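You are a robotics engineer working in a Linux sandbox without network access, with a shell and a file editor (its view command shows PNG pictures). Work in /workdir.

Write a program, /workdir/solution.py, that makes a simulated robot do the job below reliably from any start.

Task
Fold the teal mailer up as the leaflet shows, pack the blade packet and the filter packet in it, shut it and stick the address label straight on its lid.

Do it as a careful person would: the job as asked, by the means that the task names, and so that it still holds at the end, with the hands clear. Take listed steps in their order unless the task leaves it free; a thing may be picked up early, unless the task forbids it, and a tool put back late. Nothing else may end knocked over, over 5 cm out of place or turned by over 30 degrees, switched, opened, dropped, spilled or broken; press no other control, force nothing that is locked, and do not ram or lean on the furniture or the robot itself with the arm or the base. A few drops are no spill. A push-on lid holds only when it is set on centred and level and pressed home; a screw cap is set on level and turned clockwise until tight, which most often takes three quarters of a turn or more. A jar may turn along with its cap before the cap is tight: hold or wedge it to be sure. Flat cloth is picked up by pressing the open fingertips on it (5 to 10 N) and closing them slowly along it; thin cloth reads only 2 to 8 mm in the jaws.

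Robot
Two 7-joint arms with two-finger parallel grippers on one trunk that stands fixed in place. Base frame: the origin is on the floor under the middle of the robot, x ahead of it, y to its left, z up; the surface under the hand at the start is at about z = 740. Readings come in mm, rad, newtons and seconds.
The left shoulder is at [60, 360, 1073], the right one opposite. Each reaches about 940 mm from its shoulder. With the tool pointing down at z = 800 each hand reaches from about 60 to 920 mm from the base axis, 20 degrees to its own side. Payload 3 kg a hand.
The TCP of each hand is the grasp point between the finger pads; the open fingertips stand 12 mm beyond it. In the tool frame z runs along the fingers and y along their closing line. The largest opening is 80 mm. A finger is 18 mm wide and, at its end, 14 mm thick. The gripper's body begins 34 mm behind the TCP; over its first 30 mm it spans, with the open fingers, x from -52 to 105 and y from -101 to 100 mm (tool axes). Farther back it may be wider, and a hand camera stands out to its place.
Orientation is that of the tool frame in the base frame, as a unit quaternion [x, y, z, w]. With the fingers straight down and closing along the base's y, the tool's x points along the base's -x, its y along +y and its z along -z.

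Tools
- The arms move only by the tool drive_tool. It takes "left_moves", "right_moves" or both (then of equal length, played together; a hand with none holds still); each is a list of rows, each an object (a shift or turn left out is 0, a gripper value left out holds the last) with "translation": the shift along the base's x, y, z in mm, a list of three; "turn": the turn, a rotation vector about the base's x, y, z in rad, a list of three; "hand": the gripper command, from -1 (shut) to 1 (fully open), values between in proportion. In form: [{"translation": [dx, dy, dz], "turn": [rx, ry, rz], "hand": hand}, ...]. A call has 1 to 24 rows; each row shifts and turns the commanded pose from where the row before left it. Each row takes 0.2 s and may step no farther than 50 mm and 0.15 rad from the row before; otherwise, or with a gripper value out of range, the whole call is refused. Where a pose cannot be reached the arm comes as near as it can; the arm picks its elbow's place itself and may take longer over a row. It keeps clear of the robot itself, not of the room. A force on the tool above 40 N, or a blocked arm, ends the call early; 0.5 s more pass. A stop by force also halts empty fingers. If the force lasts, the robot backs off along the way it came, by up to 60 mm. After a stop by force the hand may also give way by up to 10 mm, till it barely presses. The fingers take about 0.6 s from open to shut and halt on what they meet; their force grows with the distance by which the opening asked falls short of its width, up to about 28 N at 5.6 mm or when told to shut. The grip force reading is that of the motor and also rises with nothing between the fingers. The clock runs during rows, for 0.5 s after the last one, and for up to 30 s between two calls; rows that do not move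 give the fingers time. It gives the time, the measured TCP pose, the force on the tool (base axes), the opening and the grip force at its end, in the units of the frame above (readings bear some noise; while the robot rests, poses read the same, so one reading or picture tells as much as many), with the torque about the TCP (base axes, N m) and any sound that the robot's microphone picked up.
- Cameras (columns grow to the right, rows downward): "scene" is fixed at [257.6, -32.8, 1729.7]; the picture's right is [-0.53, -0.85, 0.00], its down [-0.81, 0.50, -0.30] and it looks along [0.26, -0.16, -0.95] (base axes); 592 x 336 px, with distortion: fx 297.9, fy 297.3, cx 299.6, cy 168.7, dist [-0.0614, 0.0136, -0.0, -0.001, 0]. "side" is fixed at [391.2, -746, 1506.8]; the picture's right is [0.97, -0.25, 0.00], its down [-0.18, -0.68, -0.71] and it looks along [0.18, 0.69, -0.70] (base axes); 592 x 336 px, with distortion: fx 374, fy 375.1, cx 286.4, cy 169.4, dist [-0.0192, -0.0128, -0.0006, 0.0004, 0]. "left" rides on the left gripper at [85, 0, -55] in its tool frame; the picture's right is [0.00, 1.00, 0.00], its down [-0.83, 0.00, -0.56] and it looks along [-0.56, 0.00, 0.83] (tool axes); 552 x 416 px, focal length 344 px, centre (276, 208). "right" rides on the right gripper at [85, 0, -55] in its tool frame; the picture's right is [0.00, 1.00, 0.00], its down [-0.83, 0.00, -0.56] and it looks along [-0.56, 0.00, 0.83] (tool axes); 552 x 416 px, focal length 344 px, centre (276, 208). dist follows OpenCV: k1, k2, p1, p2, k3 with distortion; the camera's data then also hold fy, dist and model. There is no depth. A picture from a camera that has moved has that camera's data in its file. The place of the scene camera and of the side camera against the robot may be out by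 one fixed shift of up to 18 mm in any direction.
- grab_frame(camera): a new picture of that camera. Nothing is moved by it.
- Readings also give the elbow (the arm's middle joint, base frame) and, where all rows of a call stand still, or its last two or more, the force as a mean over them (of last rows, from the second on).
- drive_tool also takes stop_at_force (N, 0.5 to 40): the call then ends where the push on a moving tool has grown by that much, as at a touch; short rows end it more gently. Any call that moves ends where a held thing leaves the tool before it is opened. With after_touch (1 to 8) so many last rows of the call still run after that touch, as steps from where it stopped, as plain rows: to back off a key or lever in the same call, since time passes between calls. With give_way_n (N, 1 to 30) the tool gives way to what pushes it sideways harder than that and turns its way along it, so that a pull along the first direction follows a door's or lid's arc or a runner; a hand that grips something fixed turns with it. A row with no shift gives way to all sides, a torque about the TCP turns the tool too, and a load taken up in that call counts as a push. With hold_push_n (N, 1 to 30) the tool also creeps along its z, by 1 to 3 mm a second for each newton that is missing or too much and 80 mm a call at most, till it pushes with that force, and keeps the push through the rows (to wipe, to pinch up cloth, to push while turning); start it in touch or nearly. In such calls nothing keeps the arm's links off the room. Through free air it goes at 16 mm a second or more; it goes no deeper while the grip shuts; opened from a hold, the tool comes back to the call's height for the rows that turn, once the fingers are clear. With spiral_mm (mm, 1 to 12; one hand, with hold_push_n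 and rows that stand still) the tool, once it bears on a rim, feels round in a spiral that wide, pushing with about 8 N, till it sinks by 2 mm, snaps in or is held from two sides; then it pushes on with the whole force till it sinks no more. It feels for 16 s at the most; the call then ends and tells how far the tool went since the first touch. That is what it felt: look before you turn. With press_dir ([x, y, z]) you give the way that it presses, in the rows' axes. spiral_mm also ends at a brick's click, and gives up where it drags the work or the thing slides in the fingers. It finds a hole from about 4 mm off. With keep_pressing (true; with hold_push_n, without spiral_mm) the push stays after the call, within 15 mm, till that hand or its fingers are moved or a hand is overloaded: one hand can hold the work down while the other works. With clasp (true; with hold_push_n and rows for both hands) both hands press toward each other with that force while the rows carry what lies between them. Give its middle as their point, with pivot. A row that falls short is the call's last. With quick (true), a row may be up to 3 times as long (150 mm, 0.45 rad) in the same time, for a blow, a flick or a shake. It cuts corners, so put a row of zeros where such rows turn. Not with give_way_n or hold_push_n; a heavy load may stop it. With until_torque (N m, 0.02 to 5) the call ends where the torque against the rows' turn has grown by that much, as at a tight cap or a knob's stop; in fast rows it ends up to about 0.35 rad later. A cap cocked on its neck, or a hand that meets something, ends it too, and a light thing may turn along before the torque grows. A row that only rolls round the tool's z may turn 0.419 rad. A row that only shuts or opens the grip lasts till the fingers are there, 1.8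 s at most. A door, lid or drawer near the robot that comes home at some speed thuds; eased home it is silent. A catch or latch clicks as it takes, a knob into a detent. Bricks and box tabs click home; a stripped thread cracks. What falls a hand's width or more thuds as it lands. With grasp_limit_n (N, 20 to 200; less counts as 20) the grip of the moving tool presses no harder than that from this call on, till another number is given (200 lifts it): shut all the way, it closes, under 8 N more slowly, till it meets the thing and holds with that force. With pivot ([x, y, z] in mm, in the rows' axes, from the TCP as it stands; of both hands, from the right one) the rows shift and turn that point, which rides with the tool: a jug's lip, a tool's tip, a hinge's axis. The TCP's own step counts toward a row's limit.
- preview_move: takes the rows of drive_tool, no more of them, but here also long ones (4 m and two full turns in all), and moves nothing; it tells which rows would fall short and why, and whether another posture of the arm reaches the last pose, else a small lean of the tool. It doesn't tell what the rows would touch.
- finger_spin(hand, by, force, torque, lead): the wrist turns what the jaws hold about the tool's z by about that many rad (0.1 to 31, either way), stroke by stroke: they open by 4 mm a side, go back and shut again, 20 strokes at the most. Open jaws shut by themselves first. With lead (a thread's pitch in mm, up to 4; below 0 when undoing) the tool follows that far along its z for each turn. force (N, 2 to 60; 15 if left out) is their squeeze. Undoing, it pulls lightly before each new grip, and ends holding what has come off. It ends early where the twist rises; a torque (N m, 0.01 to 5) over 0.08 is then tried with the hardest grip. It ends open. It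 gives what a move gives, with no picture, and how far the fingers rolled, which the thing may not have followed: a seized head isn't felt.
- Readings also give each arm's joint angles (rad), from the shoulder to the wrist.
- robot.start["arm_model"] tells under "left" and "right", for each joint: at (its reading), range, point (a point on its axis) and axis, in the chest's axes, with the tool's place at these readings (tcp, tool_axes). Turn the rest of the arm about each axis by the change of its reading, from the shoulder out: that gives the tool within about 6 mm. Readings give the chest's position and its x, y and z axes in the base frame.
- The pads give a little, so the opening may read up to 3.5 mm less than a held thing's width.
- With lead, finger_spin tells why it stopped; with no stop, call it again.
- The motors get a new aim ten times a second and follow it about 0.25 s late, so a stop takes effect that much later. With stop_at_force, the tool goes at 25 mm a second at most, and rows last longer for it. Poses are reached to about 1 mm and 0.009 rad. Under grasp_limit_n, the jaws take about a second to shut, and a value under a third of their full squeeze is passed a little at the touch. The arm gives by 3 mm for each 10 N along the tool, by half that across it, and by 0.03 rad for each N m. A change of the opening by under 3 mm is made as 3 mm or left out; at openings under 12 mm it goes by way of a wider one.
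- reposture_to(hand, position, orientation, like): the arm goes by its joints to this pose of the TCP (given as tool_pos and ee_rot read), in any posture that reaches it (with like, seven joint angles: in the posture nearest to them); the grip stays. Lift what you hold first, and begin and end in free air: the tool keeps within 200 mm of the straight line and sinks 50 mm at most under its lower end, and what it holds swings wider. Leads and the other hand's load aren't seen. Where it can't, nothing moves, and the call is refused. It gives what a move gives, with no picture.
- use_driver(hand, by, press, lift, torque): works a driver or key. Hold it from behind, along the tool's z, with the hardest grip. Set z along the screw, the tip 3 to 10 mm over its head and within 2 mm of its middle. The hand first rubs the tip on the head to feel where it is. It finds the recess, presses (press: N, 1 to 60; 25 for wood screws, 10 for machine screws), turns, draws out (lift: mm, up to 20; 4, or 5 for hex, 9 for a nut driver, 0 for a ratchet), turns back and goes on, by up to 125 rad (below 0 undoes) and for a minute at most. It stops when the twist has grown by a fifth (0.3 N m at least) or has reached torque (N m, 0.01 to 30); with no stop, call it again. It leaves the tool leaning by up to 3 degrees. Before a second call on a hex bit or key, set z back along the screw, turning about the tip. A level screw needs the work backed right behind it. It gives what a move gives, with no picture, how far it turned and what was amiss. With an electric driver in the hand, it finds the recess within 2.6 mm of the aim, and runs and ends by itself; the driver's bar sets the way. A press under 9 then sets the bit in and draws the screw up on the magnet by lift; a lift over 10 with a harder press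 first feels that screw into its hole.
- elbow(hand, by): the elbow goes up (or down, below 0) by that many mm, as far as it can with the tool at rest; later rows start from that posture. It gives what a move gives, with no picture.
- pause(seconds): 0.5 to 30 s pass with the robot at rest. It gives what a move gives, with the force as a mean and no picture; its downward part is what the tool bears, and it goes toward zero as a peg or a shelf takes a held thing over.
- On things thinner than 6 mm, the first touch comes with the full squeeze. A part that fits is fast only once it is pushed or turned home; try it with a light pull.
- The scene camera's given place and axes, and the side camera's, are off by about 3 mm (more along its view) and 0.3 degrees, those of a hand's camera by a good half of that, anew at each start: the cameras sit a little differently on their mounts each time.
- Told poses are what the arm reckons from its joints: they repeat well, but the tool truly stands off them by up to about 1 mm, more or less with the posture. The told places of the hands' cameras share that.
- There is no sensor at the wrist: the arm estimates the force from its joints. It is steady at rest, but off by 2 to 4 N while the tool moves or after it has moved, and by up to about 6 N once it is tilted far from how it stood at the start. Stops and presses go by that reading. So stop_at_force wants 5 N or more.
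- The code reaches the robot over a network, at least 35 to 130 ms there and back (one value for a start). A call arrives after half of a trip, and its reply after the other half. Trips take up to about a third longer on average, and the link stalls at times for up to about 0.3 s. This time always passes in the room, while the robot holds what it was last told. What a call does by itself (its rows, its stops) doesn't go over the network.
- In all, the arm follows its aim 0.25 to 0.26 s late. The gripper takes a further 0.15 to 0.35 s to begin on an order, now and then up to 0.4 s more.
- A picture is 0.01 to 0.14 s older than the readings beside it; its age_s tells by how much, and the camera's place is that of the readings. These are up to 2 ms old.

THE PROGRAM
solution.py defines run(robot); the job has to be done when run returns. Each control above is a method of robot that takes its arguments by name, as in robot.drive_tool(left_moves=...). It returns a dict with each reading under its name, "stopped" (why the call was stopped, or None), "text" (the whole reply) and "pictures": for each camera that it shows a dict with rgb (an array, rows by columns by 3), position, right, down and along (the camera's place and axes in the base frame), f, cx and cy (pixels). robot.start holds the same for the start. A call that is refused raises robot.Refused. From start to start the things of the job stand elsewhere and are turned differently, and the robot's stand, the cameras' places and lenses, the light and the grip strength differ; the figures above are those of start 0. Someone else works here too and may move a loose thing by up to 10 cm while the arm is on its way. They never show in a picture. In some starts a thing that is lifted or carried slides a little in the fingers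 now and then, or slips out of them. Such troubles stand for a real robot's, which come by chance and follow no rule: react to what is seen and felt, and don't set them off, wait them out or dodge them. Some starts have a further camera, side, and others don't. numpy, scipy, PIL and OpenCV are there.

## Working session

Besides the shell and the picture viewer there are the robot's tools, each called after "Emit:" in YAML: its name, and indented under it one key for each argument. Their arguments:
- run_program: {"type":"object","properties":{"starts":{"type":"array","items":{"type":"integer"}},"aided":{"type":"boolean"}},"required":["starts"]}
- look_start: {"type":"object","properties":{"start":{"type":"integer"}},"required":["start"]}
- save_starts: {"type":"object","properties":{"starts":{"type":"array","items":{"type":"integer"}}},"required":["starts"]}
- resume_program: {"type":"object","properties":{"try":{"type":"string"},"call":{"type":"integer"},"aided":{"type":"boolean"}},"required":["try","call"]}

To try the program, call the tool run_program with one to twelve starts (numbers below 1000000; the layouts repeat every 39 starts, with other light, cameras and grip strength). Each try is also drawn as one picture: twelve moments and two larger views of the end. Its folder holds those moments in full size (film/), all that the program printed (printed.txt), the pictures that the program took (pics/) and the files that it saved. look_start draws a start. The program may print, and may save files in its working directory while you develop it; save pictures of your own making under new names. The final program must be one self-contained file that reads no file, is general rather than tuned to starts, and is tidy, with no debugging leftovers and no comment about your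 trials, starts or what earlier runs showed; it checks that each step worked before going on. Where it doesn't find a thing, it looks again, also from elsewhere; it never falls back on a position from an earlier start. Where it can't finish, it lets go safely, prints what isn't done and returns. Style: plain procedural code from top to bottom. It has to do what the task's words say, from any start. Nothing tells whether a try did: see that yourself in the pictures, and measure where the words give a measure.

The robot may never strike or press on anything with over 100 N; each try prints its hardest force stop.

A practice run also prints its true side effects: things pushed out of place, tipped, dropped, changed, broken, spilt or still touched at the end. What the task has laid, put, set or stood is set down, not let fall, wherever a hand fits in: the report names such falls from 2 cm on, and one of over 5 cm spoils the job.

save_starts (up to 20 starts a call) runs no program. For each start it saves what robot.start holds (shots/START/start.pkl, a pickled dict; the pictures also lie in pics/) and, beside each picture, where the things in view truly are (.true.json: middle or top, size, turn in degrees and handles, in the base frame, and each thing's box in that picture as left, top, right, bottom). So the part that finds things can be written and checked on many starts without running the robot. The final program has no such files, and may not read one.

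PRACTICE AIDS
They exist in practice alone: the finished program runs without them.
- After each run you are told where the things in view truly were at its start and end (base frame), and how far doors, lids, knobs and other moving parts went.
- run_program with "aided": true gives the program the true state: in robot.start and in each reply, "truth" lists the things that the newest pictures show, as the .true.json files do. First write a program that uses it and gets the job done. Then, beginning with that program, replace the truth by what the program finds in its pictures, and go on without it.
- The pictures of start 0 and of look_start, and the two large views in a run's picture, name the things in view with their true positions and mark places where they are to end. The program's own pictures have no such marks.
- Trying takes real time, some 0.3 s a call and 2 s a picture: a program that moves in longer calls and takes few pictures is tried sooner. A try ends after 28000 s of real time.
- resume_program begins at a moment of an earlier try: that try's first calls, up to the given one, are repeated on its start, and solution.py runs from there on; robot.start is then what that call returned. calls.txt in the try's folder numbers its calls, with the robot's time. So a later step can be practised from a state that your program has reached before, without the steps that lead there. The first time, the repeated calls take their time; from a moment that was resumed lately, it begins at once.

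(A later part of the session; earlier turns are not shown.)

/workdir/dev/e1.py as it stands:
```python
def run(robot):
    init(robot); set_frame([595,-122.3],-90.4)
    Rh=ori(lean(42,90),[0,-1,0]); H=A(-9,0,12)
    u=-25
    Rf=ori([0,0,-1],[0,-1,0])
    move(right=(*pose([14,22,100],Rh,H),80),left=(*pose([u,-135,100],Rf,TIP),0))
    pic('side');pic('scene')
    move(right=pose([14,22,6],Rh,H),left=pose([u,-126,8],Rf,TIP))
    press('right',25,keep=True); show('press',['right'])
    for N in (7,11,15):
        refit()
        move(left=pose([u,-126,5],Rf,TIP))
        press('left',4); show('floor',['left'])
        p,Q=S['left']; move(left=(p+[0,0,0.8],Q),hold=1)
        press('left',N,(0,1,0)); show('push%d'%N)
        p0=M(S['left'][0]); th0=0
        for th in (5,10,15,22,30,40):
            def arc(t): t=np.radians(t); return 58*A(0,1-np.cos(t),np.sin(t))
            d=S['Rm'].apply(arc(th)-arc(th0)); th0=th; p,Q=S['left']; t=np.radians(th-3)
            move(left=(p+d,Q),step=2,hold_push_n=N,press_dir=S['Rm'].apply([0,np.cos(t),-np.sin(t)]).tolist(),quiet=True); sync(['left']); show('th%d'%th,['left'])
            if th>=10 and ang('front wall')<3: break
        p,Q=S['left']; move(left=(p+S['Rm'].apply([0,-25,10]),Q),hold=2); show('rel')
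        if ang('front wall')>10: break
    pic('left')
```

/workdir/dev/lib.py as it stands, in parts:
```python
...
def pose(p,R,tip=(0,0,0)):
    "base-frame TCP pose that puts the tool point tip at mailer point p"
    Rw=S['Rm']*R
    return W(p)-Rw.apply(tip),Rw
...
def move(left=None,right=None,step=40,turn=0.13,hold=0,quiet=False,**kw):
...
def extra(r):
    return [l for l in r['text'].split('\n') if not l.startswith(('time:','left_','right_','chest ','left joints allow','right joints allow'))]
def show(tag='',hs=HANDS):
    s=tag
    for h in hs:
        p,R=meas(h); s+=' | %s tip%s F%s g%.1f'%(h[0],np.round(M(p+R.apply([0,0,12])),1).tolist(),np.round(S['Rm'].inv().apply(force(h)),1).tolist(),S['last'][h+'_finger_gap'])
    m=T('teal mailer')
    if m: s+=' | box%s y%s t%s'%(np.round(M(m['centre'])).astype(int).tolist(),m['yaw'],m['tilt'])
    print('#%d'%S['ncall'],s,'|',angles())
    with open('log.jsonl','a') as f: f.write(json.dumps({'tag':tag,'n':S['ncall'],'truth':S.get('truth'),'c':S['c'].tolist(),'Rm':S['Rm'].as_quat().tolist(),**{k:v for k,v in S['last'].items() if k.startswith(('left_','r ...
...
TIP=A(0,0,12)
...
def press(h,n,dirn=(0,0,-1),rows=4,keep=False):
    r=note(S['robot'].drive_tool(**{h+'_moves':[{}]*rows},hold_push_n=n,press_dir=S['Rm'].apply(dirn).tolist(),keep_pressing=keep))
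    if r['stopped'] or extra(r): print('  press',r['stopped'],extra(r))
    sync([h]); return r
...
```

Emit:
run_program:
  starts: [31]
  aided: true

```text
start 31: the program ran to its end; ended at 30 s after 27 calls; force stops 1, the hardest at 40 N; side effects: spares box is still touched; picture: runs/015_start31/film.png
truly, at the start (base frame, mm): teal mailer middle [595.0, -122.0, 741.0], turned -90.0 degrees; blade packet middle [574.0, 214.0, 748.0], turned 47.0 degrees; teal mailer inside top [599.0, -122.0, 743.0], turned -90.0 degrees; filter packet middle [721.0, 181.0, 748.0], turned -72.0 degrees; address label middle [614.0, -404.0, 815.0], turned -94.0 degrees; teal mailer right front ear middle [514.0, -231.0, 741.0], turned to -0.0 degrees (shut 90.0, open 0.0); teal mailer right outer wall middle [595.0, -240.0, 741.0], turned to -0.0 degrees (shut 90.0, open 0.0); teal mailer right wall top middle [596.0, -272.0, 741.0], turned to 0.0 degrees (shut 90.0, open 0.0); teal mailer right inner wall middle [596.0, -304.0, 741.0], turned to 0.0 degrees (shut 90.0, open 0.0); teal mailer left inner wall middle [594.0, 59.0, 741.0], turned to 0.0 degrees (shut 90.0, open 0.0); teal mailer front wall middle [512.0, -123.0, 741.0], turned to 0.0 degrees (shut 90.0, open 0.0); teal mailer left wall top middle [594.0, 28.0, 741.0], turned to 0.0 degrees (shut 90.0, open 0.0); label feeder middle [659.0, -407.0, 777.0], turned -94.0 degrees; teal mailer left front ear middle [512.0, -14.0, 741.0], turned to -0.0 degrees (shut 90.0, open 0.0); teal mailer right back ear middle [677.0, -230.0, 741.0], turned to 0.0 degrees (shut 90.0, open 0.0); teal mailer left outer wall middle [594.0, -5.0, 741.0], turned to -0.0 degrees (shut 90.0, open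 0.0)
truly, at the end (base frame, mm): teal mailer middle [601.0, -122.0, 741.0], turned -90.0 degrees; blade packet middle [574.0, 214.0, 748.0], turned 47.0 degrees; teal mailer inside top [605.0, -122.0, 743.0], turned -90.0 degrees; filter packet middle [721.0, 181.0, 748.0], turned -72.0 degrees; address label middle [614.0, -404.0, 815.0], turned -94.0 degrees; teal mailer front wall middle [518.0, -122.0, 742.0], turned to 0.0 degrees (shut 90.0, open 0.0); teal mailer back wall middle [684.0, -121.0, 741.0], turned to 0.0 degrees (shut 90.0, open 0.0); teal mailer left front ear middle [518.0, -14.0, 742.0], turned to 0.2 degrees (shut 90.0, open 0.0); teal mailer right outer wall middle [602.0, -239.0, 742.0], turned to 0.2 degrees (shut 90.0, open 0.0); teal mailer right back ear middle [683.0, -230.0, 742.0], turned to 0.0 degrees (shut 90.0, open 0.0); teal mailer left outer wall middle [600.0, -4.0, 742.0], turned to 0.1 degrees (shut 90.0, open 0.0); teal mailer right wall top middle [602.0, -271.0, 742.0], turned to -0.0 degrees (shut 90.0, open 0.0); teal mailer left back ear middle [682.0, -12.0, 742.0], turned to 0.2 degrees (shut 90.0, open 0.0); teal mailer right front ear middle [520.0, -231.0, 742.0], turned to 0.0 degrees (shut 90.0, open 0.0); teal mailer lid middle [765.0, -121.0, 742.0], turned to -0.0 degrees (shut 90.0, open 0.0); teal mailer left wall top middle [600.0, 28.0, 742.0], turned to -0.0 degrees (shut 90.0, open 0.0)
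truly, parts that move: teal mailer right front ear turns from 90 (shut) to 0 (open) degrees: -0 at the start, -0 to -0 on the way, 0 at the end; teal mailer right outer wall turns from 90 (shut) to 0 (open) degrees: -0 at the start, -0 to 0.4 on the way, 0.2 at the end; teal mailer right wall top turns from 90 (shut) to 0 (open) degrees: 0 at the start, 0 to 0 on the way, -0 at the end; teal mailer right inner wall turns from 90 (shut) to 0 (open) degrees: 0 at the start, 0 to 0 on the way, 0 at the end; teal mailer left inner wall turns from 90 (shut) to 0 (open) degrees: 0 at the start, 0 to 0 on the way, 0 at the end; teal mailer front wall turns from 90 (shut) to 0 (open) degrees: 0 at the start, 0 to 0.1 on the way, 0 at the end; teal mailer left wall top turns from 90 (shut) to 0 (open) degrees: 0 at the start, 0 to 0 on the way, -0 at the end; teal mailer left front ear turns from 90 (shut) to 0 (open) degrees: -0 at the start, -0 to 0.2 on the way, 0.2 at the end
#5 press | r tip[14.0, 15.2, 8.9] F[6.2, -10.7, 25.8] g79.7 | box[0, 0, 1] y-90.0 t0 | 
#7 floor | l tip[-24.7, -126.6, 4.0] F[0.3, 0.7, 0.7] g0.0 | box[0, 0, 1] y-90.0 t0 | 
#9 push7 | l tip[-25.5, -115.9, 4.4] F[0.8, -2.0, 0.7] g0.0 | r tip[14.3, 15.2, 8.9] F[5.7, -10.0, 25.4] g79.9 | box[0, 0, 1] y-90.0 t0 | 
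#10 th5 | l tip[-25.4, -111.3, 9.7] F[-0.1, 0.2, -1.0] g0.0 | box[0, 0, 1] y-90.0 t0 | 
#11 th10 | l tip[-25.5, -104.4, 13.7] F[-1.6, -1.0, -0.1] g0.0 | box[0, 0, 1] y-90.0 t0 | 
#12 rel | l tip[-25.8, -129.8, 23.9] F[0.4, 0.6, -0.1] g0.0 | r tip[14.2, 15.4, 8.9] F[5.3, -9.6, 25.1] g79.9 | box[0, 0, 1] y-90.0 t0 | 
#14 floor | l tip[-24.6, -126.2, 2.3] F[-0.9, 0.3, 0.0] g0.0 | box[0, 0, 1] y-90.0 t0 | 
  press stopped in row 4 (right hand): the force on the tool passed its limit at 40 N (the readings are from after the stop); the commanded pose is now the measured one ['stops so far: 1, the hardest at 40 N', 'stopped in row 4 (right hand): the force on the tool passed its limit at 40 N (the readings are from after the stop); the commanded pose is now the measured one']
#16 push11 | l tip[-24.3, -118.5, 2.2] F[-0.5, -0.3, 0.5] g0.0 | r tip[13.9, 18.7, 9.1] F[2.2, 1.5, 0.3] g79.9 | box[-1, 3, 1] y-90.0 t0 | 
#17 th5 | l tip[-23.9, -109.4, 7.4] F[-0.4, 0.6, -0.2] g0.0 | box[0, 6, 1] y-90.0 t0 | 
#18 th10 | l tip[-24.0, -97.5, 10.6] F[-1.2, -0.5, -0.3] g0.0 | box[0, 6, 1] y-90.0 t0 | 
#19 rel | l tip[-23.9, -121.6, 20.5] F[0.4, -0.6, 0.6] g0.0 | r tip[14.5, 17.5, 9.1] F[2.8, 0.9, 0.7] g79.9 | box[0, 6, 1] y-90.0 t0 | 
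  press None ['stops so far: 1, the hardest at 40 N']
#21 floor | l tip[-25.4, -125.3, 2.2] F[-0.8, 0.8, 1.2] g0.0 | box[0, 0, 1] y-90.0 t0 | 
  press None ['stops so far: 1, the hardest at 40 N']
#23 push15 | l tip[-25.0, -108.0, 3.3] F[-1.0, -5.0, 4.1] g0.0 | r tip[14.4, 11.6, 9.1] F[3.2, 1.1, 0.0] g79.9 | box[0, 0, 1] y-90.0 t0 | 
#24 th5 | l tip[-25.0, -96.9, 7.4] F[-1.2, -0.8, 0.5] g0.0 | box[0, 0, 1] y-90.0 t0 | 
#25 th10 | l tip[-25.1, -85.4, 11.4] F[-0.5, -0.3, -0.2] g0.0 | box[0, 0, 1] y-90.0 t0 | 
#26 rel | l tip[-24.9, -110.7, 21.5] F[-1.2, -0.5, -0.1] g0.0 | r tip[14.4, 11.4, 9.1] F[3.5, 0.3, 0.2] g79.9 | box[0, 0, 1] y-90.0 t0 |
```

```bash
cd /workdir; python3 - <<'E'
s=open('dev/lib.py').read()
s=s.replace("if not l.startswith(('time:',","if not l.startswith(('stops so far','stopped in','time:',")
open('dev/lib.py','w').write(s)
s=open('dev/e1.py').read()
s=s.replace("press('right',25,keep=True)","press('right',18,rows=6,keep=True)").replace("(7,11,15)","(6,9,12)")
s=s.replace("press('left',4);","move(left=pose([u,-124,2],Rf,TIP),step=1); press('left',5,rows=8);").replace("p+[0,0,0.8]","p+[0,0,0.5]").replace("press('left',N,(0,1,0))","show('up',['left']); press('left',N,(0,1,0),rows=10)")
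open('dev/e1.py','w').write(s)
E
tools/mk dev/e1.py
```

```text
(no output)
```

Emit:
run_program:
  starts: [31]
  aided: true

```text
start 31: the program ran to its end; ended at 53 s after 39 calls; force stops 1, the hardest at 40 N; side effects: spares box is still touched; picture: runs/016_start31/film.png
truly, at the start (base frame, mm): teal mailer middle [595.0, -122.0, 741.0], turned -90.0 degrees; blade packet middle [574.0, 214.0, 748.0], turned 47.0 degrees; teal mailer inside top [599.0, -122.0, 743.0], turned -90.0 degrees; filter packet middle [721.0, 181.0, 748.0], turned -72.0 degrees; address label middle [614.0, -404.0, 815.0], turned -94.0 degrees; teal mailer right front ear middle [514.0, -231.0, 741.0], turned to -0.0 degrees (shut 90.0, open 0.0); teal mailer right outer wall middle [595.0, -240.0, 741.0], turned to -0.0 degrees (shut 90.0, open 0.0); teal mailer right wall top middle [596.0, -272.0, 741.0], turned to 0.0 degrees (shut 90.0, open 0.0); teal mailer right inner wall middle [596.0, -304.0, 741.0], turned to 0.0 degrees (shut 90.0, open 0.0); teal mailer left inner wall middle [594.0, 59.0, 741.0], turned to 0.0 degrees (shut 90.0, open 0.0); teal mailer front wall middle [512.0, -123.0, 741.0], turned to 0.0 degrees (shut 90.0, open 0.0); teal mailer left wall top middle [594.0, 28.0, 741.0], turned to 0.0 degrees (shut 90.0, open 0.0); label feeder middle [659.0, -407.0, 777.0], turned -94.0 degrees; teal mailer left front ear middle [512.0, -14.0, 741.0], turned to -0.0 degrees (shut 90.0, open 0.0); teal mailer right back ear middle [677.0, -230.0, 741.0], turned to 0.0 degrees (shut 90.0, open 0.0); teal mailer left outer wall middle [594.0, -5.0, 741.0], turned to -0.0 degrees (shut 90.0, open 0.0)
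truly, at the end (base frame, mm): teal mailer middle [645.0, -130.0, 741.0], turned -96.0 degrees; blade packet middle [574.0, 214.0, 748.0], turned 47.0 degrees; teal mailer inside top [649.0, -131.0, 743.0], turned -96.0 degrees; filter packet middle [721.0, 181.0, 748.0], turned -72.0 degrees; address label middle [614.0, -404.0, 815.0], turned -94.0 degrees; teal mailer front wall middle [563.0, -122.0, 741.0], turned to 0.0 degrees (shut 90.0, open 0.0); teal mailer left front ear middle [575.0, -14.0, 742.0], turned to 0.0 degrees (shut 90.0, open 0.0); teal mailer back wall middle [728.0, -139.0, 741.0], turned to -0.0 degrees (shut 90.0, open 0.0); teal mailer right outer wall middle [633.0, -247.0, 742.0], turned to 0.0 degrees (shut 90.0, open 0.0); teal mailer right front ear middle [553.0, -230.0, 742.0], turned to 0.0 degrees (shut 90.0, open 0.0); teal mailer left outer wall middle [657.0, -13.0, 742.0], turned to 0.0 degrees (shut 90.0, open 0.0); teal mailer right wall top middle [630.0, -279.0, 742.0], turned to 0.0 degrees (shut 90.0, open 0.0); teal mailer right back ear middle [715.0, -246.0, 742.0], turned to 0.0 degrees (shut 90.0, open 0.0); teal mailer left back ear middle [737.0, -30.0, 742.0], turned to 0.0 degrees (shut 90.0, open 0.0); teal mailer left wall top middle [660.0, 19.0, 742.0], turned to 0.0 degrees (shut 90.0, open 0.0); teal mailer right inner wall middle [627.0, -311.0, 742.0], turned to 0.0 degrees (shut 90.0, open 0.0)
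truly, parts that move: teal mailer right front ear turns from 90 (shut) to 0 (open) degrees: -0 at the start, -0 to -0 on the way, 0 at the end; teal mailer right outer wall turns from 90 (shut) to 0 (open) degrees: -0 at the start, -0 to 0.2 on the way, 0 at the end; teal mailer right wall top turns from 90 (shut) to 0 (open) degrees: 0 at the start, 0 to 0 on the way, 0 at the end; teal mailer right inner wall turns from 90 (shut) to 0 (open) degrees: 0 at the start, 0 to 0 on the way, 0 at the end; teal mailer left inner wall turns from 90 (shut) to 0 (open) degrees: 0 at the start, 0 to 0 on the way, 0 at the end; teal mailer front wall turns from 90 (shut) to 0 (open) degrees: 0 at the start, 0 to 12.2 on the way, 0 at the end; teal mailer left wall top turns from 90 (shut) to 0 (open) degrees: 0 at the start, 0 to 0 on the way, 0 at the end; teal mailer left front ear turns from 90 (shut) to 0 (open) degrees: -0 at the start, -0 to -0 on the way, 0 at the end
5.4, -110.6, 4.9] F[-1.8, -3.6, -1.0] g0.0 | box[1, 9, 2] y-91.0 t0 | fw=3
#12 th10 | l tip[-25.2, -109.5, 9.5] F[-1.5, -4.2, -2.5] g0.0 | box[1, 10, 3] y-91.0 t1 | bw=1 fw=5
#13 th15 | l tip[-25.3, -107.6, 14.1] F[0.6, -4.6, -1.7] g0.0 | box[1, 11, 3] y-91.0 t2 | bw=2 fw=7
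#14 th22 | l tip[-25.5, -104.7, 19.7] F[-3.2, -7.0, -1.3] g0.0 | box[1, 13, 4] y-92.0 t3 | bw=2 fw=10
#15 th30 | l tip[-25.0, -93.0, 26.4] F[-1.0, -0.9, 0.1] g0.0 | box[1, 13, 1] y-92.0 t0 | 
#16 rel | l tip[-25.4, -118.6, 36.7] F[-0.1, -0.6, 0.5] g0.0 | r tip[14.7, 16.2, 8.8] F[4.6, 0.8, 1.8] g79.9 | box[1, 13, 1] y-92.0 t0 | 
#19 floor | l tip[-24.7, -123.7, 0.2] F[-0.2, -1.8, 5.2] g0.0 | box[0, 0, 1] y-92.0 t0 | 
#20 up | l tip[-24.7, -123.7, 0.2] F[0.3, -1.2, 3.9] g0.0 | box[0, 0, 1] y-92.0 t0 | 
#21 push9 | l tip[-24.8, -119.1, 0.2] F[-1.2, -7.3, 5.5] g0.0 | r tip[13.7, 4.1, 8.9] F[4.7, 2.1, 1.4] g79.9 | box[0, 1, 1] y-92.0 t0 | 
#22 th5 | l tip[-25.5, -115.6, 2.7] F[-0.7, -4.5, -0.5] g0.0 | box[1, 4, 2] y-93.0 t0 | fw=2
#23 th10 | l tip[-25.5, -112.3, 7.0] F[-1.6, -4.1, -1.9] g0.0 | box[1, 7, 2] y-93.0 t0 | fw=5
#24 th15 | l tip[-25.5, -108.4, 11.3] F[-1.0, -5.0, -1.8] g0.0 | box[2, 10, 2] y-93.0 t1 | bw=1 fw=7
#25 th22 | l tip[-25.4, -100.4, 18.9] F[-0.6, 0.5, 0.0] g0.0 | box[3, 15, 1] y-94.0 t0 | 
#26 rel | l tip[-25.2, -126.2, 29.0] F[-0.1, 1.8, 0.5] g0.0 | r tip[13.7, 3.3, 9.3] F[1.2, 2.0, 1.4] g79.9 | box[3, 15, 1] y-94.0 t0 | 
#29 floor | l tip[-25.4, -124.9, 0.1] F[-1.3, -3.3, 4.9] g0.0 | box[0, -1, 1] y-94.0 t0 | 
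#30 up | l tip[-25.4, -124.9, 0.2] F[-0.3, -2.4, 2.1] g0.0 | box[0, -1, 1] y-94.0 t0 | 
#31 push12 | l tip[-24.2, -108.4, 0.4] F[-1.8, -6.3, 2.2] g0.0 | r tip[11.7, -10.6, 9.3] F[2.1, 4.1, 0.2] g79.9 | box[2, 11, 1] y-95.0 t0 | 
#32 th5 | l tip[-24.8, -104.2, 3.8] F[0.5, -4.6, -0.5] g0.0 | box[3, 15, 1] y-96.0 t0 | fw=3
#33 th10 | l tip[-24.8, -99.7, 7.3] F[-0.2, -5.2, -0.9] g0.0 | box[3, 19, 2] y-96.0 t0 | fw=7
#34 th15 | l tip[-25.1, -96.0, 11.2] F[-1.4, -7.4, -2.3] g0.0 | box[3, 22, 2] y-96.0 t0 | fw=10
#35 th22 | l tip[-24.1, -95.1, 13.7] F[0.1, -14.6, 0.2] g0.0 | box[3, 22, 1] y-96.0 t0 | fw=11
#36 th30 | l tip[-24.1, -95.0, 14.9] F[-0.6, -14.7, 0.1] g0.0 | box[3, 22, 1] y-96.0 t0 | fw=12
#37 th40 | l tip[-24.1, -95.0, 14.9] F[-0.6, -14.6, 0.1] g0.0 | box[3, 22, 1] y-96.0 t0 | fw=12
  SHORT left [-0.6  6.   1.8] 0.013 []
#38 rel | l tip[-24.6, -113.9, 26.7] F[-1.7, 0.5, 1.8] g0.0 | r tip[11.4, -11.4, 9.1] F[3.1, -0.0, 1.6] g79.9 | box[3, 22, 1] y-96.0 t0 |
```

```bash
cd /workdir && ls && cat dev/lib.py && ls dev tools runs
```

```text
__pycache__
dev
out
pics
runs
shots
solution.py
start0
tools
import numpy as np, cv2, json, os
from scipy.spatial.transform import Rotation as Rot, Slerp
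S={}
HANDS=('left','right')
def A(*x): return np.array(x,float)
def unit(v): v=np.array(v,float); return v/np.linalg.norm(v)
def init(robot):
    S['robot']=robot; note(robot.start); S['grip']={'left':None,'right':None}
    sync()
def note(r):
    if 'left_tool_pos' in r: S['last']=r
    if 'truth' in r: S['truth']=r['truth']
    S['ncall']=S.get('ncall',-1)+1
    return r
def meas(h):
    r=S['last']; return np.array(r[h+'_tool_pos'],float),Rot.from_quat(r[h+'_ee_rot'])
def sync(hs=HANDS):
    for h in hs: S[h]=meas(h)
def force(h): return np.array(S['last'][h+'_ft_force'])
def T(name):
    for t in S['truth']:
        if t['name']==name or t['name']=='teal mailer '+name: return t
def angles():
    return ' '.join('%s=%.0f'%(''.join(w[0] for w in t['name'].split()[2:]) if t['name']!='teal mailer lid' else 'lid',t['now']) for t in sorted(S['truth'],key=lambda t:t['name']) if 'now' in t and 'mailer' in t['name'] and abs(t['now'])>0.6)
def set_frame(c,yaw):
    S['c']=A(c[0],c[1],740); S['Rm']=Rot.from_euler('z',yaw,degrees=True)
def W(p): return S['c']+S['Rm'].apply(p)
def M(p): return S['Rm'].inv().apply(np.array(p)-S['c'])
def ori(z,x):
    "tool orientation in the mailer frame from approach z and rough x"
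    z=unit(z); x=np.array(x,float); x=unit(x-z*(x@z))
    return Rot.from_matrix(np.c_[x,np.cross(z,x),z])
def pose(p,R,tip=(0,0,0)):
    "base-frame TCP pose that puts the tool point tip at mailer point p"
    Rw=S['Rm']*R
    return W(p)-Rw.apply(tip),Rw
def rows_for(h,wps,ns):
    p,R=S[h]; rows=[]
    for w,n in zip(wps,ns):
        if w is None: rows+=[{} for _ in range(n)]; continue
        dp=(w[0]-p)/n; dv=(w[1]*R.inv()).as_rotvec()/n
        for i in range(n):
            row={'translation':dp.tolist(),'turn':dv.tolist()}
            if len(w)>2 and w[2] is not None: row['hand']=float(np.clip(w[2]/40-1,-1,1))
            rows.append(row)
        p,R=w[0],w[1]
    return rows,(p,R)
def move(left=None,right=None,step=40,turn=0.13,hold=0,quiet=False,**kw):
    plan={h:(w if isinstance(w,list) else [w]) for h,w in(('left',left),('right',right)) if w is not None}
    m=max(len(w) for w in plan.values()); ns=[1]*m
    for h,wps in plan.items():
        wps+=[None]*(m-len(wps)); p,R=S[h]
        for i,w in enumerate(wps):
            if w is None: continue
            ns[i]=max(ns[i],int(np.ceil(np.linalg.norm(w[0]-p)/step)),int(np.ceil((w[1]*R.inv()).magnitude()/turn))); p,R=w[0],w[1]
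    rows={};end={}
    for h in plan: rows[h],end[h]=rows_for(h,plan[h],ns); rows[h]+=[{}]*hold
    N=sum(ns)+hold
    for k in range(0,N,24):
        r=note(S['robot'].drive_tool(**{h+'_moves':rows[h][k:k+24] for h in plan},**kw))
        if r['stopped']: break
    if r['stopped']: sync(plan); print('  STOP',r['stopped'])
    else:
        for h in plan: S[h]=end[h]
    for h in plan:
        e=meas(h)[0]-S[h][0]; a=(meas(h)[1]*S[h][1].inv()).magnitude()
        if np.linalg.norm(e)>4 or a>0.04: print('  SHORT',h,np.round(S['Rm'].inv().apply(e),1),round(a,3),extra(r)) if not quiet else None
    if 'sound' in r['text']: print('  ',extra(r))
    return r
def extra(r):
    return [l for l in r['text'].split('\n') if not l.startswith(('stops so far','stopped in','time:','left_','right_','chest ','left joints allow','right joints allow'))]
def show(tag='',hs=HANDS):
    s=tag
    for h in hs:
        p,R=meas(h); s+=' | %s tip%s F%s g%.1f'%(h[0],np.round(M(p+R.apply([0,0,12])),1).tolist(),np.round(S['Rm'].inv().apply(force(h)),1).tolist(),S['last'][h+'_finger_gap'])
    m=T('teal mailer')
    if m: s+=' | box%s y%s t%s'%(np.round(M(m['centre'])).astype(int).tolist(),m['yaw'],m['tilt'])
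    print('#%d'%S['ncall'],s,'|',angles())
    with open('log.jsonl','a') as f: f.write(json.dumps({'tag':tag,'n':S['ncall'],'truth':S.get('truth'),'c':S['c'].tolist(),'Rm':S['Rm'].as_quat().tolist(),**{k:v for k,v in S['last'].items() if k.startswith(('left_','right_'))}})+'\n')
def pic(c):
    return note(S['robot'].grab_frame(camera=c))
def pause(t=0.5): return note(S['robot'].pause(seconds=t))
def lean(deg,az):
    "approach vector of a tool whose body leans deg towards azimuth az"
    d,a=np.radians(deg),np.radians(az); return A(-np.sin(d)*np.cos(a),-np.sin(d)*np.sin(a),-np.cos(d))
TIP=A(0,0,12)
def refit():
    "frame from the truth"
    m=T('teal mailer'); yaw=m['yaw']
    for n,s in(('right outer wall',1),('left outer wall',-1)):
        pass
    a,b=T('right outer wall'),T('left outer wall')
    if a and b:
        d=np.array(a['pivot'])-b['pivot']; yaw=np.degrees(np.arctan2(d[1],d[0]))
    set_frame(m['centre'],yaw)
def ang(n):
    t=T(n); return t['now'] if t else None
def press(h,n,dirn=(0,0,-1),rows=4,keep=False):
    r=note(S['robot'].drive_tool(**{h+'_moves':[{}]*rows},hold_push_n=n,press_dir=S['Rm'].apply(dirn).tolist(),keep_pressing=keep))
    if r['stopped'] or extra(r): print('  press',r['stopped'],extra(r))
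    sync([h]); return r
def tipat(p,n,R,g=0):
    "pose with the fingertips' end face centred over p and just touching the plane through p that is pushed along n"
    n=unit(n); k=R.inv().apply(n); h=9*abs(k[0])+(14+g/2)*abs(k[1])
    return pose(np.array(p,float)-n*h,R,TIP)
dev:
e1.py
e2.py
lib.py

runs:
003_start31
004_start31
005_start31
006_start31
007_start31
008_start31
009_start31
010_start31
011_start31
012_start31
013_start31
014_start31
015_start31
016_start31

tools:
dry.py
geo.py
geom.py
kin.py
mk
mont.py
rect.py
summ.py
```

```bash
cd /workdir && cat tools/geom.py && cat tools/dry.py && cat tools/kin.py
```

```text
import numpy as np, cv2, itertools
from scipy.spatial.transform import Rotation as Rot
from scipy.spatial import ConvexHull
def box(x,y,z): return np.array(list(itertools.product(x,y,z)),float)
def cyl(r,z0,z1,n=12):
    a=np.arange(n)*2*np.pi/n
    return np.array([[r*np.cos(t),r*np.sin(t),z] for t in a for z in(z0,z1)])
def hand_parts(g):
    P={}
    for s,n in((1,'f+'),(-1,'f-')):
        P[n+'tip']=box((-9,9),(s*g/2,s*(g/2+14)),(-6,12))
        P[n+'mid']=np.r_[box((-9,9),(s*(g/2+7),s*(g/2+14)),(-6,)),box((-11,11),(s*(g/2+10),s*(g/2+26)),(-24,-37))]
    P['body']=np.r_[box((-12,12),(-95,95),(-34,)),box((-21,21),(-103,103),(-45,)),box((-21,21),(-97,97),(-100,)),box((-32,32),(-25,25),(-100,))]
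    P['block']=box((-52,-24),(-20,20),(-38,-80))
    c=box((-13,13),(-16,16),(-13,13)); P['cam']=Rot.from_rotvec([0,-0.597,0]).apply(c)+[87,0,-60]
    P['stalk']=np.r_[box((22,),(-6,6),(-80,-92)),box((76,),(-6,6),(-60,-72))]
    P['wrist']=cyl(45,-100,-215)
    return P
def slab(poly,t=1.5): return np.array([[x,y,z] for x,y in poly for z in(-t,t)],float)
def rectp(u0,u1,v0,v1): return [(u0,v0),(u1,v0),(u1,v1),(u0,v1)]
def mir(p,s): return [(s*x,y) for x,y in p]
PAN={'base':(None,None,None,rectp(-87,87,-53,53)),
 'fw':('base',(0,-54),(-1,0),rectp(-85,85,-112,-55)),
 'bw':('base',(0,54),(1,0),rectp(-85,85,55,111)),
 'lid':('bw',(0,112),(1,0),rectp(-77,77,113,216)),
 'tf':('lid',(0,216.6),(1,0),[(-74,218),(74,218),(73,252),(60,268),(-60,268),(-73,252)])}
for s,n in((1,'r'),(-1,'l')):
    PAN[n+'fe']=('fw',(s*85,0),(0,-s),mir([(86,-57),(134,-57),(134,-92),(110,-107),(86,-110)],s))
    PAN[n+'be']=('bw',(s*85,0),(0,-s),mir([(86,57),(134,57),(134,92),(110,107),(86,110)],s))
    PAN[n+'ow']=('base',(s*88.2,0),(0,-s),mir(rectp(89,146,-55,55),s))
    PAN[n+'wt']=(n+'ow',(s*146.3,0),(0,-s),mir(rectp(146.3,153.1,-51,51),s))
    PAN[n+'iw']=(n+'wt',(s*153.1,0),(0,-s),mir([(154,-51),(208,-47),(208,47),(154,51)],s))
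    PAN[n+'lw']=('lid',(s*77,0),(0,-s),mir([(78,114),(100,124),(118,148),(126,175),(122,198),(78,212)],s))
def frames(ang):
    F={}
    for n,(par,pv,ax,_) in PAN.items():
        if par is None: F[n]=(Rot.identity(),np.array([0,0,1.5])); continue
        R0,t0=F[par]; R=Rot.from_rotvec(np.radians(ang.get(n,0))*np.array([*ax,0.])); p=np.array([*pv,0.])
        F[n]=(R0*R,t0+R0.apply(p-R.apply(p)))
    return F
def box_parts(ang):
    F=frames(ang); return {n:F[n][0].apply(slab(PAN[n][3]))+F[n][1] for n in PAN}
def placed(p,R,g): return {n:R.apply(v)+p for n,v in hand_parts(g).items()}
def gjk(A,B):
    "distance of two convex point sets (0 if they overlap)"
    from scipy.optimize import nnls
    D=(A[:,None]-B[None]).reshape(-1,3)
    x,_=nnls(np.r_[D.T,np.full((1,len(D)),1e4)],np.array([0,0,0,1e4]),maxiter=2000)
    return float(np.linalg.norm(D.T@x/x.sum()))
def clear(PA,PB,lim=40):
    out=[]
    for a,A in PA.items():
        for b,B in PB.items():
            if np.linalg.norm(np.maximum(0,np.maximum(A.min(0)-B.max(0),B.min(0)-A.max(0))))>lim: continue
            out.append((round(gjk(A,B),1),a,b))
    return sorted(out)
def render(groups,az,el,ctr=(0,20,50),s=1.6,size=(640,480),title=''):
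    a,e=np.radians(az),np.radians(el)
    f=np.array([np.cos(e)*np.cos(a),np.cos(e)*np.sin(a),np.sin(e)]); r=np.array([-np.sin(a),np.cos(a),0]); u=np.cross(f,r)
    W,H=size; im=np.full((H,W,3),235,np.uint8); Z=np.full((H,W),-1e9); ID=np.zeros((H,W),int); k=0
    for parts,col in groups:
        for n,V in parts.items():
            Q=np.c_[(V-ctr)@r*s+W/2,H/2-(V-ctr)@u*s,(V-ctr)@f*s]; h=ConvexHull(Q); k+=1
            for t,eq in zip(h.simplices,h.equations):
                if eq[2]<1e-3: continue
                q=Q[t,:2]; x0,y0=np.maximum(np.floor(q.min(0)).astype(int),0); x1,y1=np.minimum(np.ceil(q.max(0)).astype(int)+1,(W,H))
                if x1<=x0 or y1<=y0: continue
                m=np.zeros((y1-y0,x1-x0),np.uint8); cv2.fillConvexPoly(m,np.round((q-(x0,y0))*16).astype(np.int32),1,shift=4)
                X,Y=np.meshgrid(np.arange(x0,x1),np.arange(y0,y1)); z=np.clip(-(eq[0]*X+eq[1]*Y+eq[3])/eq[2],Q[t,2].min(),Q[t,2].max())
                m=(m>0)&(z>Z[y0:y1,x0:x1]); Z[y0:y1,x0:x1][m]=z[m]; ID[y0:y1,x0:x1][m]=k
                im[y0:y1,x0:x1][m]=np.array(col)*(0.55+0.45*abs(eq[:3]@np.array([0.3,-0.6,0.74])))
    ed=(ID!=np.roll(ID,1,0))|(ID!=np.roll(ID,1,1)); im[ed]=im[ed]//3
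    if abs(el)<1: y=int(H/2+ctr[2]*s); cv2.line(im,(0,y),(W,y),(0,0,0),1)
    cv2.putText(im,title,(4,16),0,0.5,(0,0,200),1)
    return im
TEAL=(170,170,40); CL=(230,170,170); CR=(150,170,240)
"offline kinematic run of solution.py: dry.py START [RUN CALL]"
import sys,json,glob,pickle,numpy as np,os
sys.path.insert(0,'/workdir/tools')
from geom import *; from kin import *
class Fake:
    class Refused(Exception): pass
    def __init__(s,start,state=None):
        s.start=pickle.load(open(f'/workdir/shots/{start}/start.pkl','rb')); th={}
        for f in glob.glob(f'/workdir/shots/{start}/pics/*.true.json'):
            for t in json.load(open(f))['things']: th[t['name']]=t
        s.truth=list(th.values())
        if state: s.start.update({k:v for k,v in state.items() if k.startswith(('left_','right_'))}); s.truth=state['truth']
        s.start['truth']=s.truth; s.n=0; s.t=0; s.dry=True
        s.arm={h:Arm(s.start['arm_model'][h]) for h in('left','right')}
        s.st={h:[np.array(s.start[h+'_tool_pos']),Rot.from_quat(s.start[h+'_ee_rot']),s.start[h+'_finger_gap'],np.array(s.start[h+'_joint angles'])] for h in s.arm}
    def reply(s):
        s.n+=1; r={'stopped':None,'text':'time:','time':s.t,'truth':s.truth,'pictures':{}}
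        for h,(p,R,g,q) in s.st.items(): r.update({h+'_tool_pos':p.tolist(),h+'_ee_rot':R.as_quat().tolist(),h+'_finger_gap':g,h+'_ft_force':[0,0,0],h+'_finger_force':0,h+'_joint angles':q.tolist()})
        return r
    def pause(s,seconds): s.t+=seconds+0.6; return s.reply()
    def grab_frame(s,camera): return s.reply()
    def drive_tool(s,left_moves=None,right_moves=None,**kw):
        mv={h:m for h,m in(('left',left_moves),('right',right_moves)) if m}; W={}
        def w(k,v,t):
            if v<W.get(k,(1e9,))[0]: W[k]=(round(float(v),2),t)
        N=len(next(iter(mv.values()))); s.t+=N*0.2+0.6; assert N<=24
        for i in range(N):
            for h,m in mv.items():
                S=s.st[h]; d=np.array(m[i].get('translation',[0,0,0])); v=np.array(m[i].get('turn',[0,0,0.]))
                assert np.linalg.norm(d)<=50.001 and np.linalg.norm(v)<=0.42
                S[0]=S[0]+d; S[1]=Rot.from_rotvec(v)*S[1]
                if 'hand' in m[i]: S[2]=(m[i]['hand']+1)*40
                S[3],e=s.arm[h].ik(S[0],S[1].as_matrix(),S[3]); mg=s.arm[h].margin(S[3])
                if e>2: w(h+' unreachable',-e,i)
                if mg.min()<0.08: w(h+' limit',mg.min(),'j%d'%(mg.argmin()+1))
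            PP={h:placed(*s.st[h][:3]) for h in s.st}; C={h:s.arm[h].caps(s.st[h][3]) for h in s.st}
            c=clear(PP['left'],PP['right'],12)
            if c and c[0][0]<10: w('hands',c[0][0],(i,)+c[0][1:])
            for a,A in C['left'].items():
                for b,B in C['right'].items():
                    d=segd(A[0],A[1],B[0],B[1])-A[2]-B[2]
                    if d<20: w('arms',d,(i,a,b))
            for h in mv:
                z=min([(v[:,2].min(),n) for n,v in PP[h].items() if n[0]!='f']+[(min(c[0][2],c[1][2])-c[2],n) for n,c in C[h].items()])
                if z[0]<748: w(h+' low',z[0]-740,z[1])
        if W: print('   !!call',s.n+1,W)
        return s.reply()
if __name__=='__main__':
    st=None
    if len(sys.argv)>2: st=[j for j in map(json.loads,open(glob.glob(f'/workdir/runs/{sys.argv[2]}*/log.jsonl')[0])) if j['n']==int(sys.argv[3])][0]
    rb=Fake(int(sys.argv[1]),st); G={}; exec(open('/workdir/solution.py').read(),G); G['show']=lambda *a,**k:None
    os.chdir('/workdir/out'); G['run'](rb); print('calls',rb.n,'time',round(rb.t))
import numpy as np
from scipy.spatial.transform import Rotation as Rot
def skew(a): return np.array([[0,-a[2],a[1]],[a[2],0,-a[0]],[-a[1],a[0],0]])
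class Arm:
    def __init__(s,m,chest=(0,0,1073)):
        s.q0=np.array(m['at']); s.lim=np.array(m['range']); s.P=np.array(m['point'])+chest; s.A=np.array(m['axis']); s.A/=np.linalg.norm(s.A,axis=1)[:,None]
        s.t=np.array(m['tcp'])+chest; s.R=Rot.from_matrix(np.array(m['tool_axes']).T).as_matrix(); s.K=[skew(a) for a in s.A]; s.K2=[k@k for k in s.K]
    def fk(s,q):
        R=np.eye(3); t=np.zeros(3); P=[];A=[]
        for i in range(7):
            p=R@s.P[i]+t; P.append(p); A.append(R@s.A[i]); d=q[i]-s.q0[i]
            R=R@(np.eye(3)+np.sin(d)*s.K[i]+(1-np.cos(d))*s.K2[i]); t=p-R@s.P[i]
        return R@s.t+t,R@s.R,np.array(P),np.array(A)
    def ik(s,p,Rt,q,it=25):
        q=q.copy(); mid=s.lim.mean(1); rng=(s.lim[:,1]-s.lim[:,0])/2
        for k in range(it):
            t,R,P,A=s.fk(q); e=np.r_[(p-t)/300,Rot.from_matrix(Rt@R.T).as_rotvec()]
            if k>2 and np.abs(e).max()<3e-4: break
            J=np.r_[np.cross(A,t-P).T/300,A.T]; Ji=J.T@np.linalg.inv(J@J.T+2e-3*np.eye(6))
            x=(q-mid)/rng; g=-0.25*x**7; g[2]-=0.02*q[2]
            dq=Ji@e+((np.eye(7)-Ji@J)@g if k<it-6 else 0); q=np.clip(q+dq*min(1,0.4/np.abs(dq).max()),s.lim[:,0],s.lim[:,1])
        t,R,P,A=s.fk(q)
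        return q,np.linalg.norm(p-t)+200*Rot.from_matrix(Rt@R.T).magnitude()
    def margin(s,q): return np.minimum(q-s.lim[:,0],s.lim[:,1]-q)
    def caps(s,q):
        t,R,P,A=s.fk(q); z=R[:,2]
        f=P[4]-A[4]*np.sign(A[4]@(P[4]-P[3]))*384
        return {'upper':(P[0],P[2],65),'elbow':(P[3]-A[3]*45,P[3]+A[3]*45,60),'fore':(f,P[4],62),'w5':(P[4]-A[5]*70,P[4]+A[5]*70,52),'w6':(t-z*150,t-z*240,48)}
def segd(a,b,c,d):
    s=np.linspace(0,1,15)[:,None]; X=a+(b-a)*s; v=d-c; k=np.clip((X-c)@v/(v@v),0,1)
    return np.linalg.norm(X-c-k[:,None]*v,axis=1).min()
```

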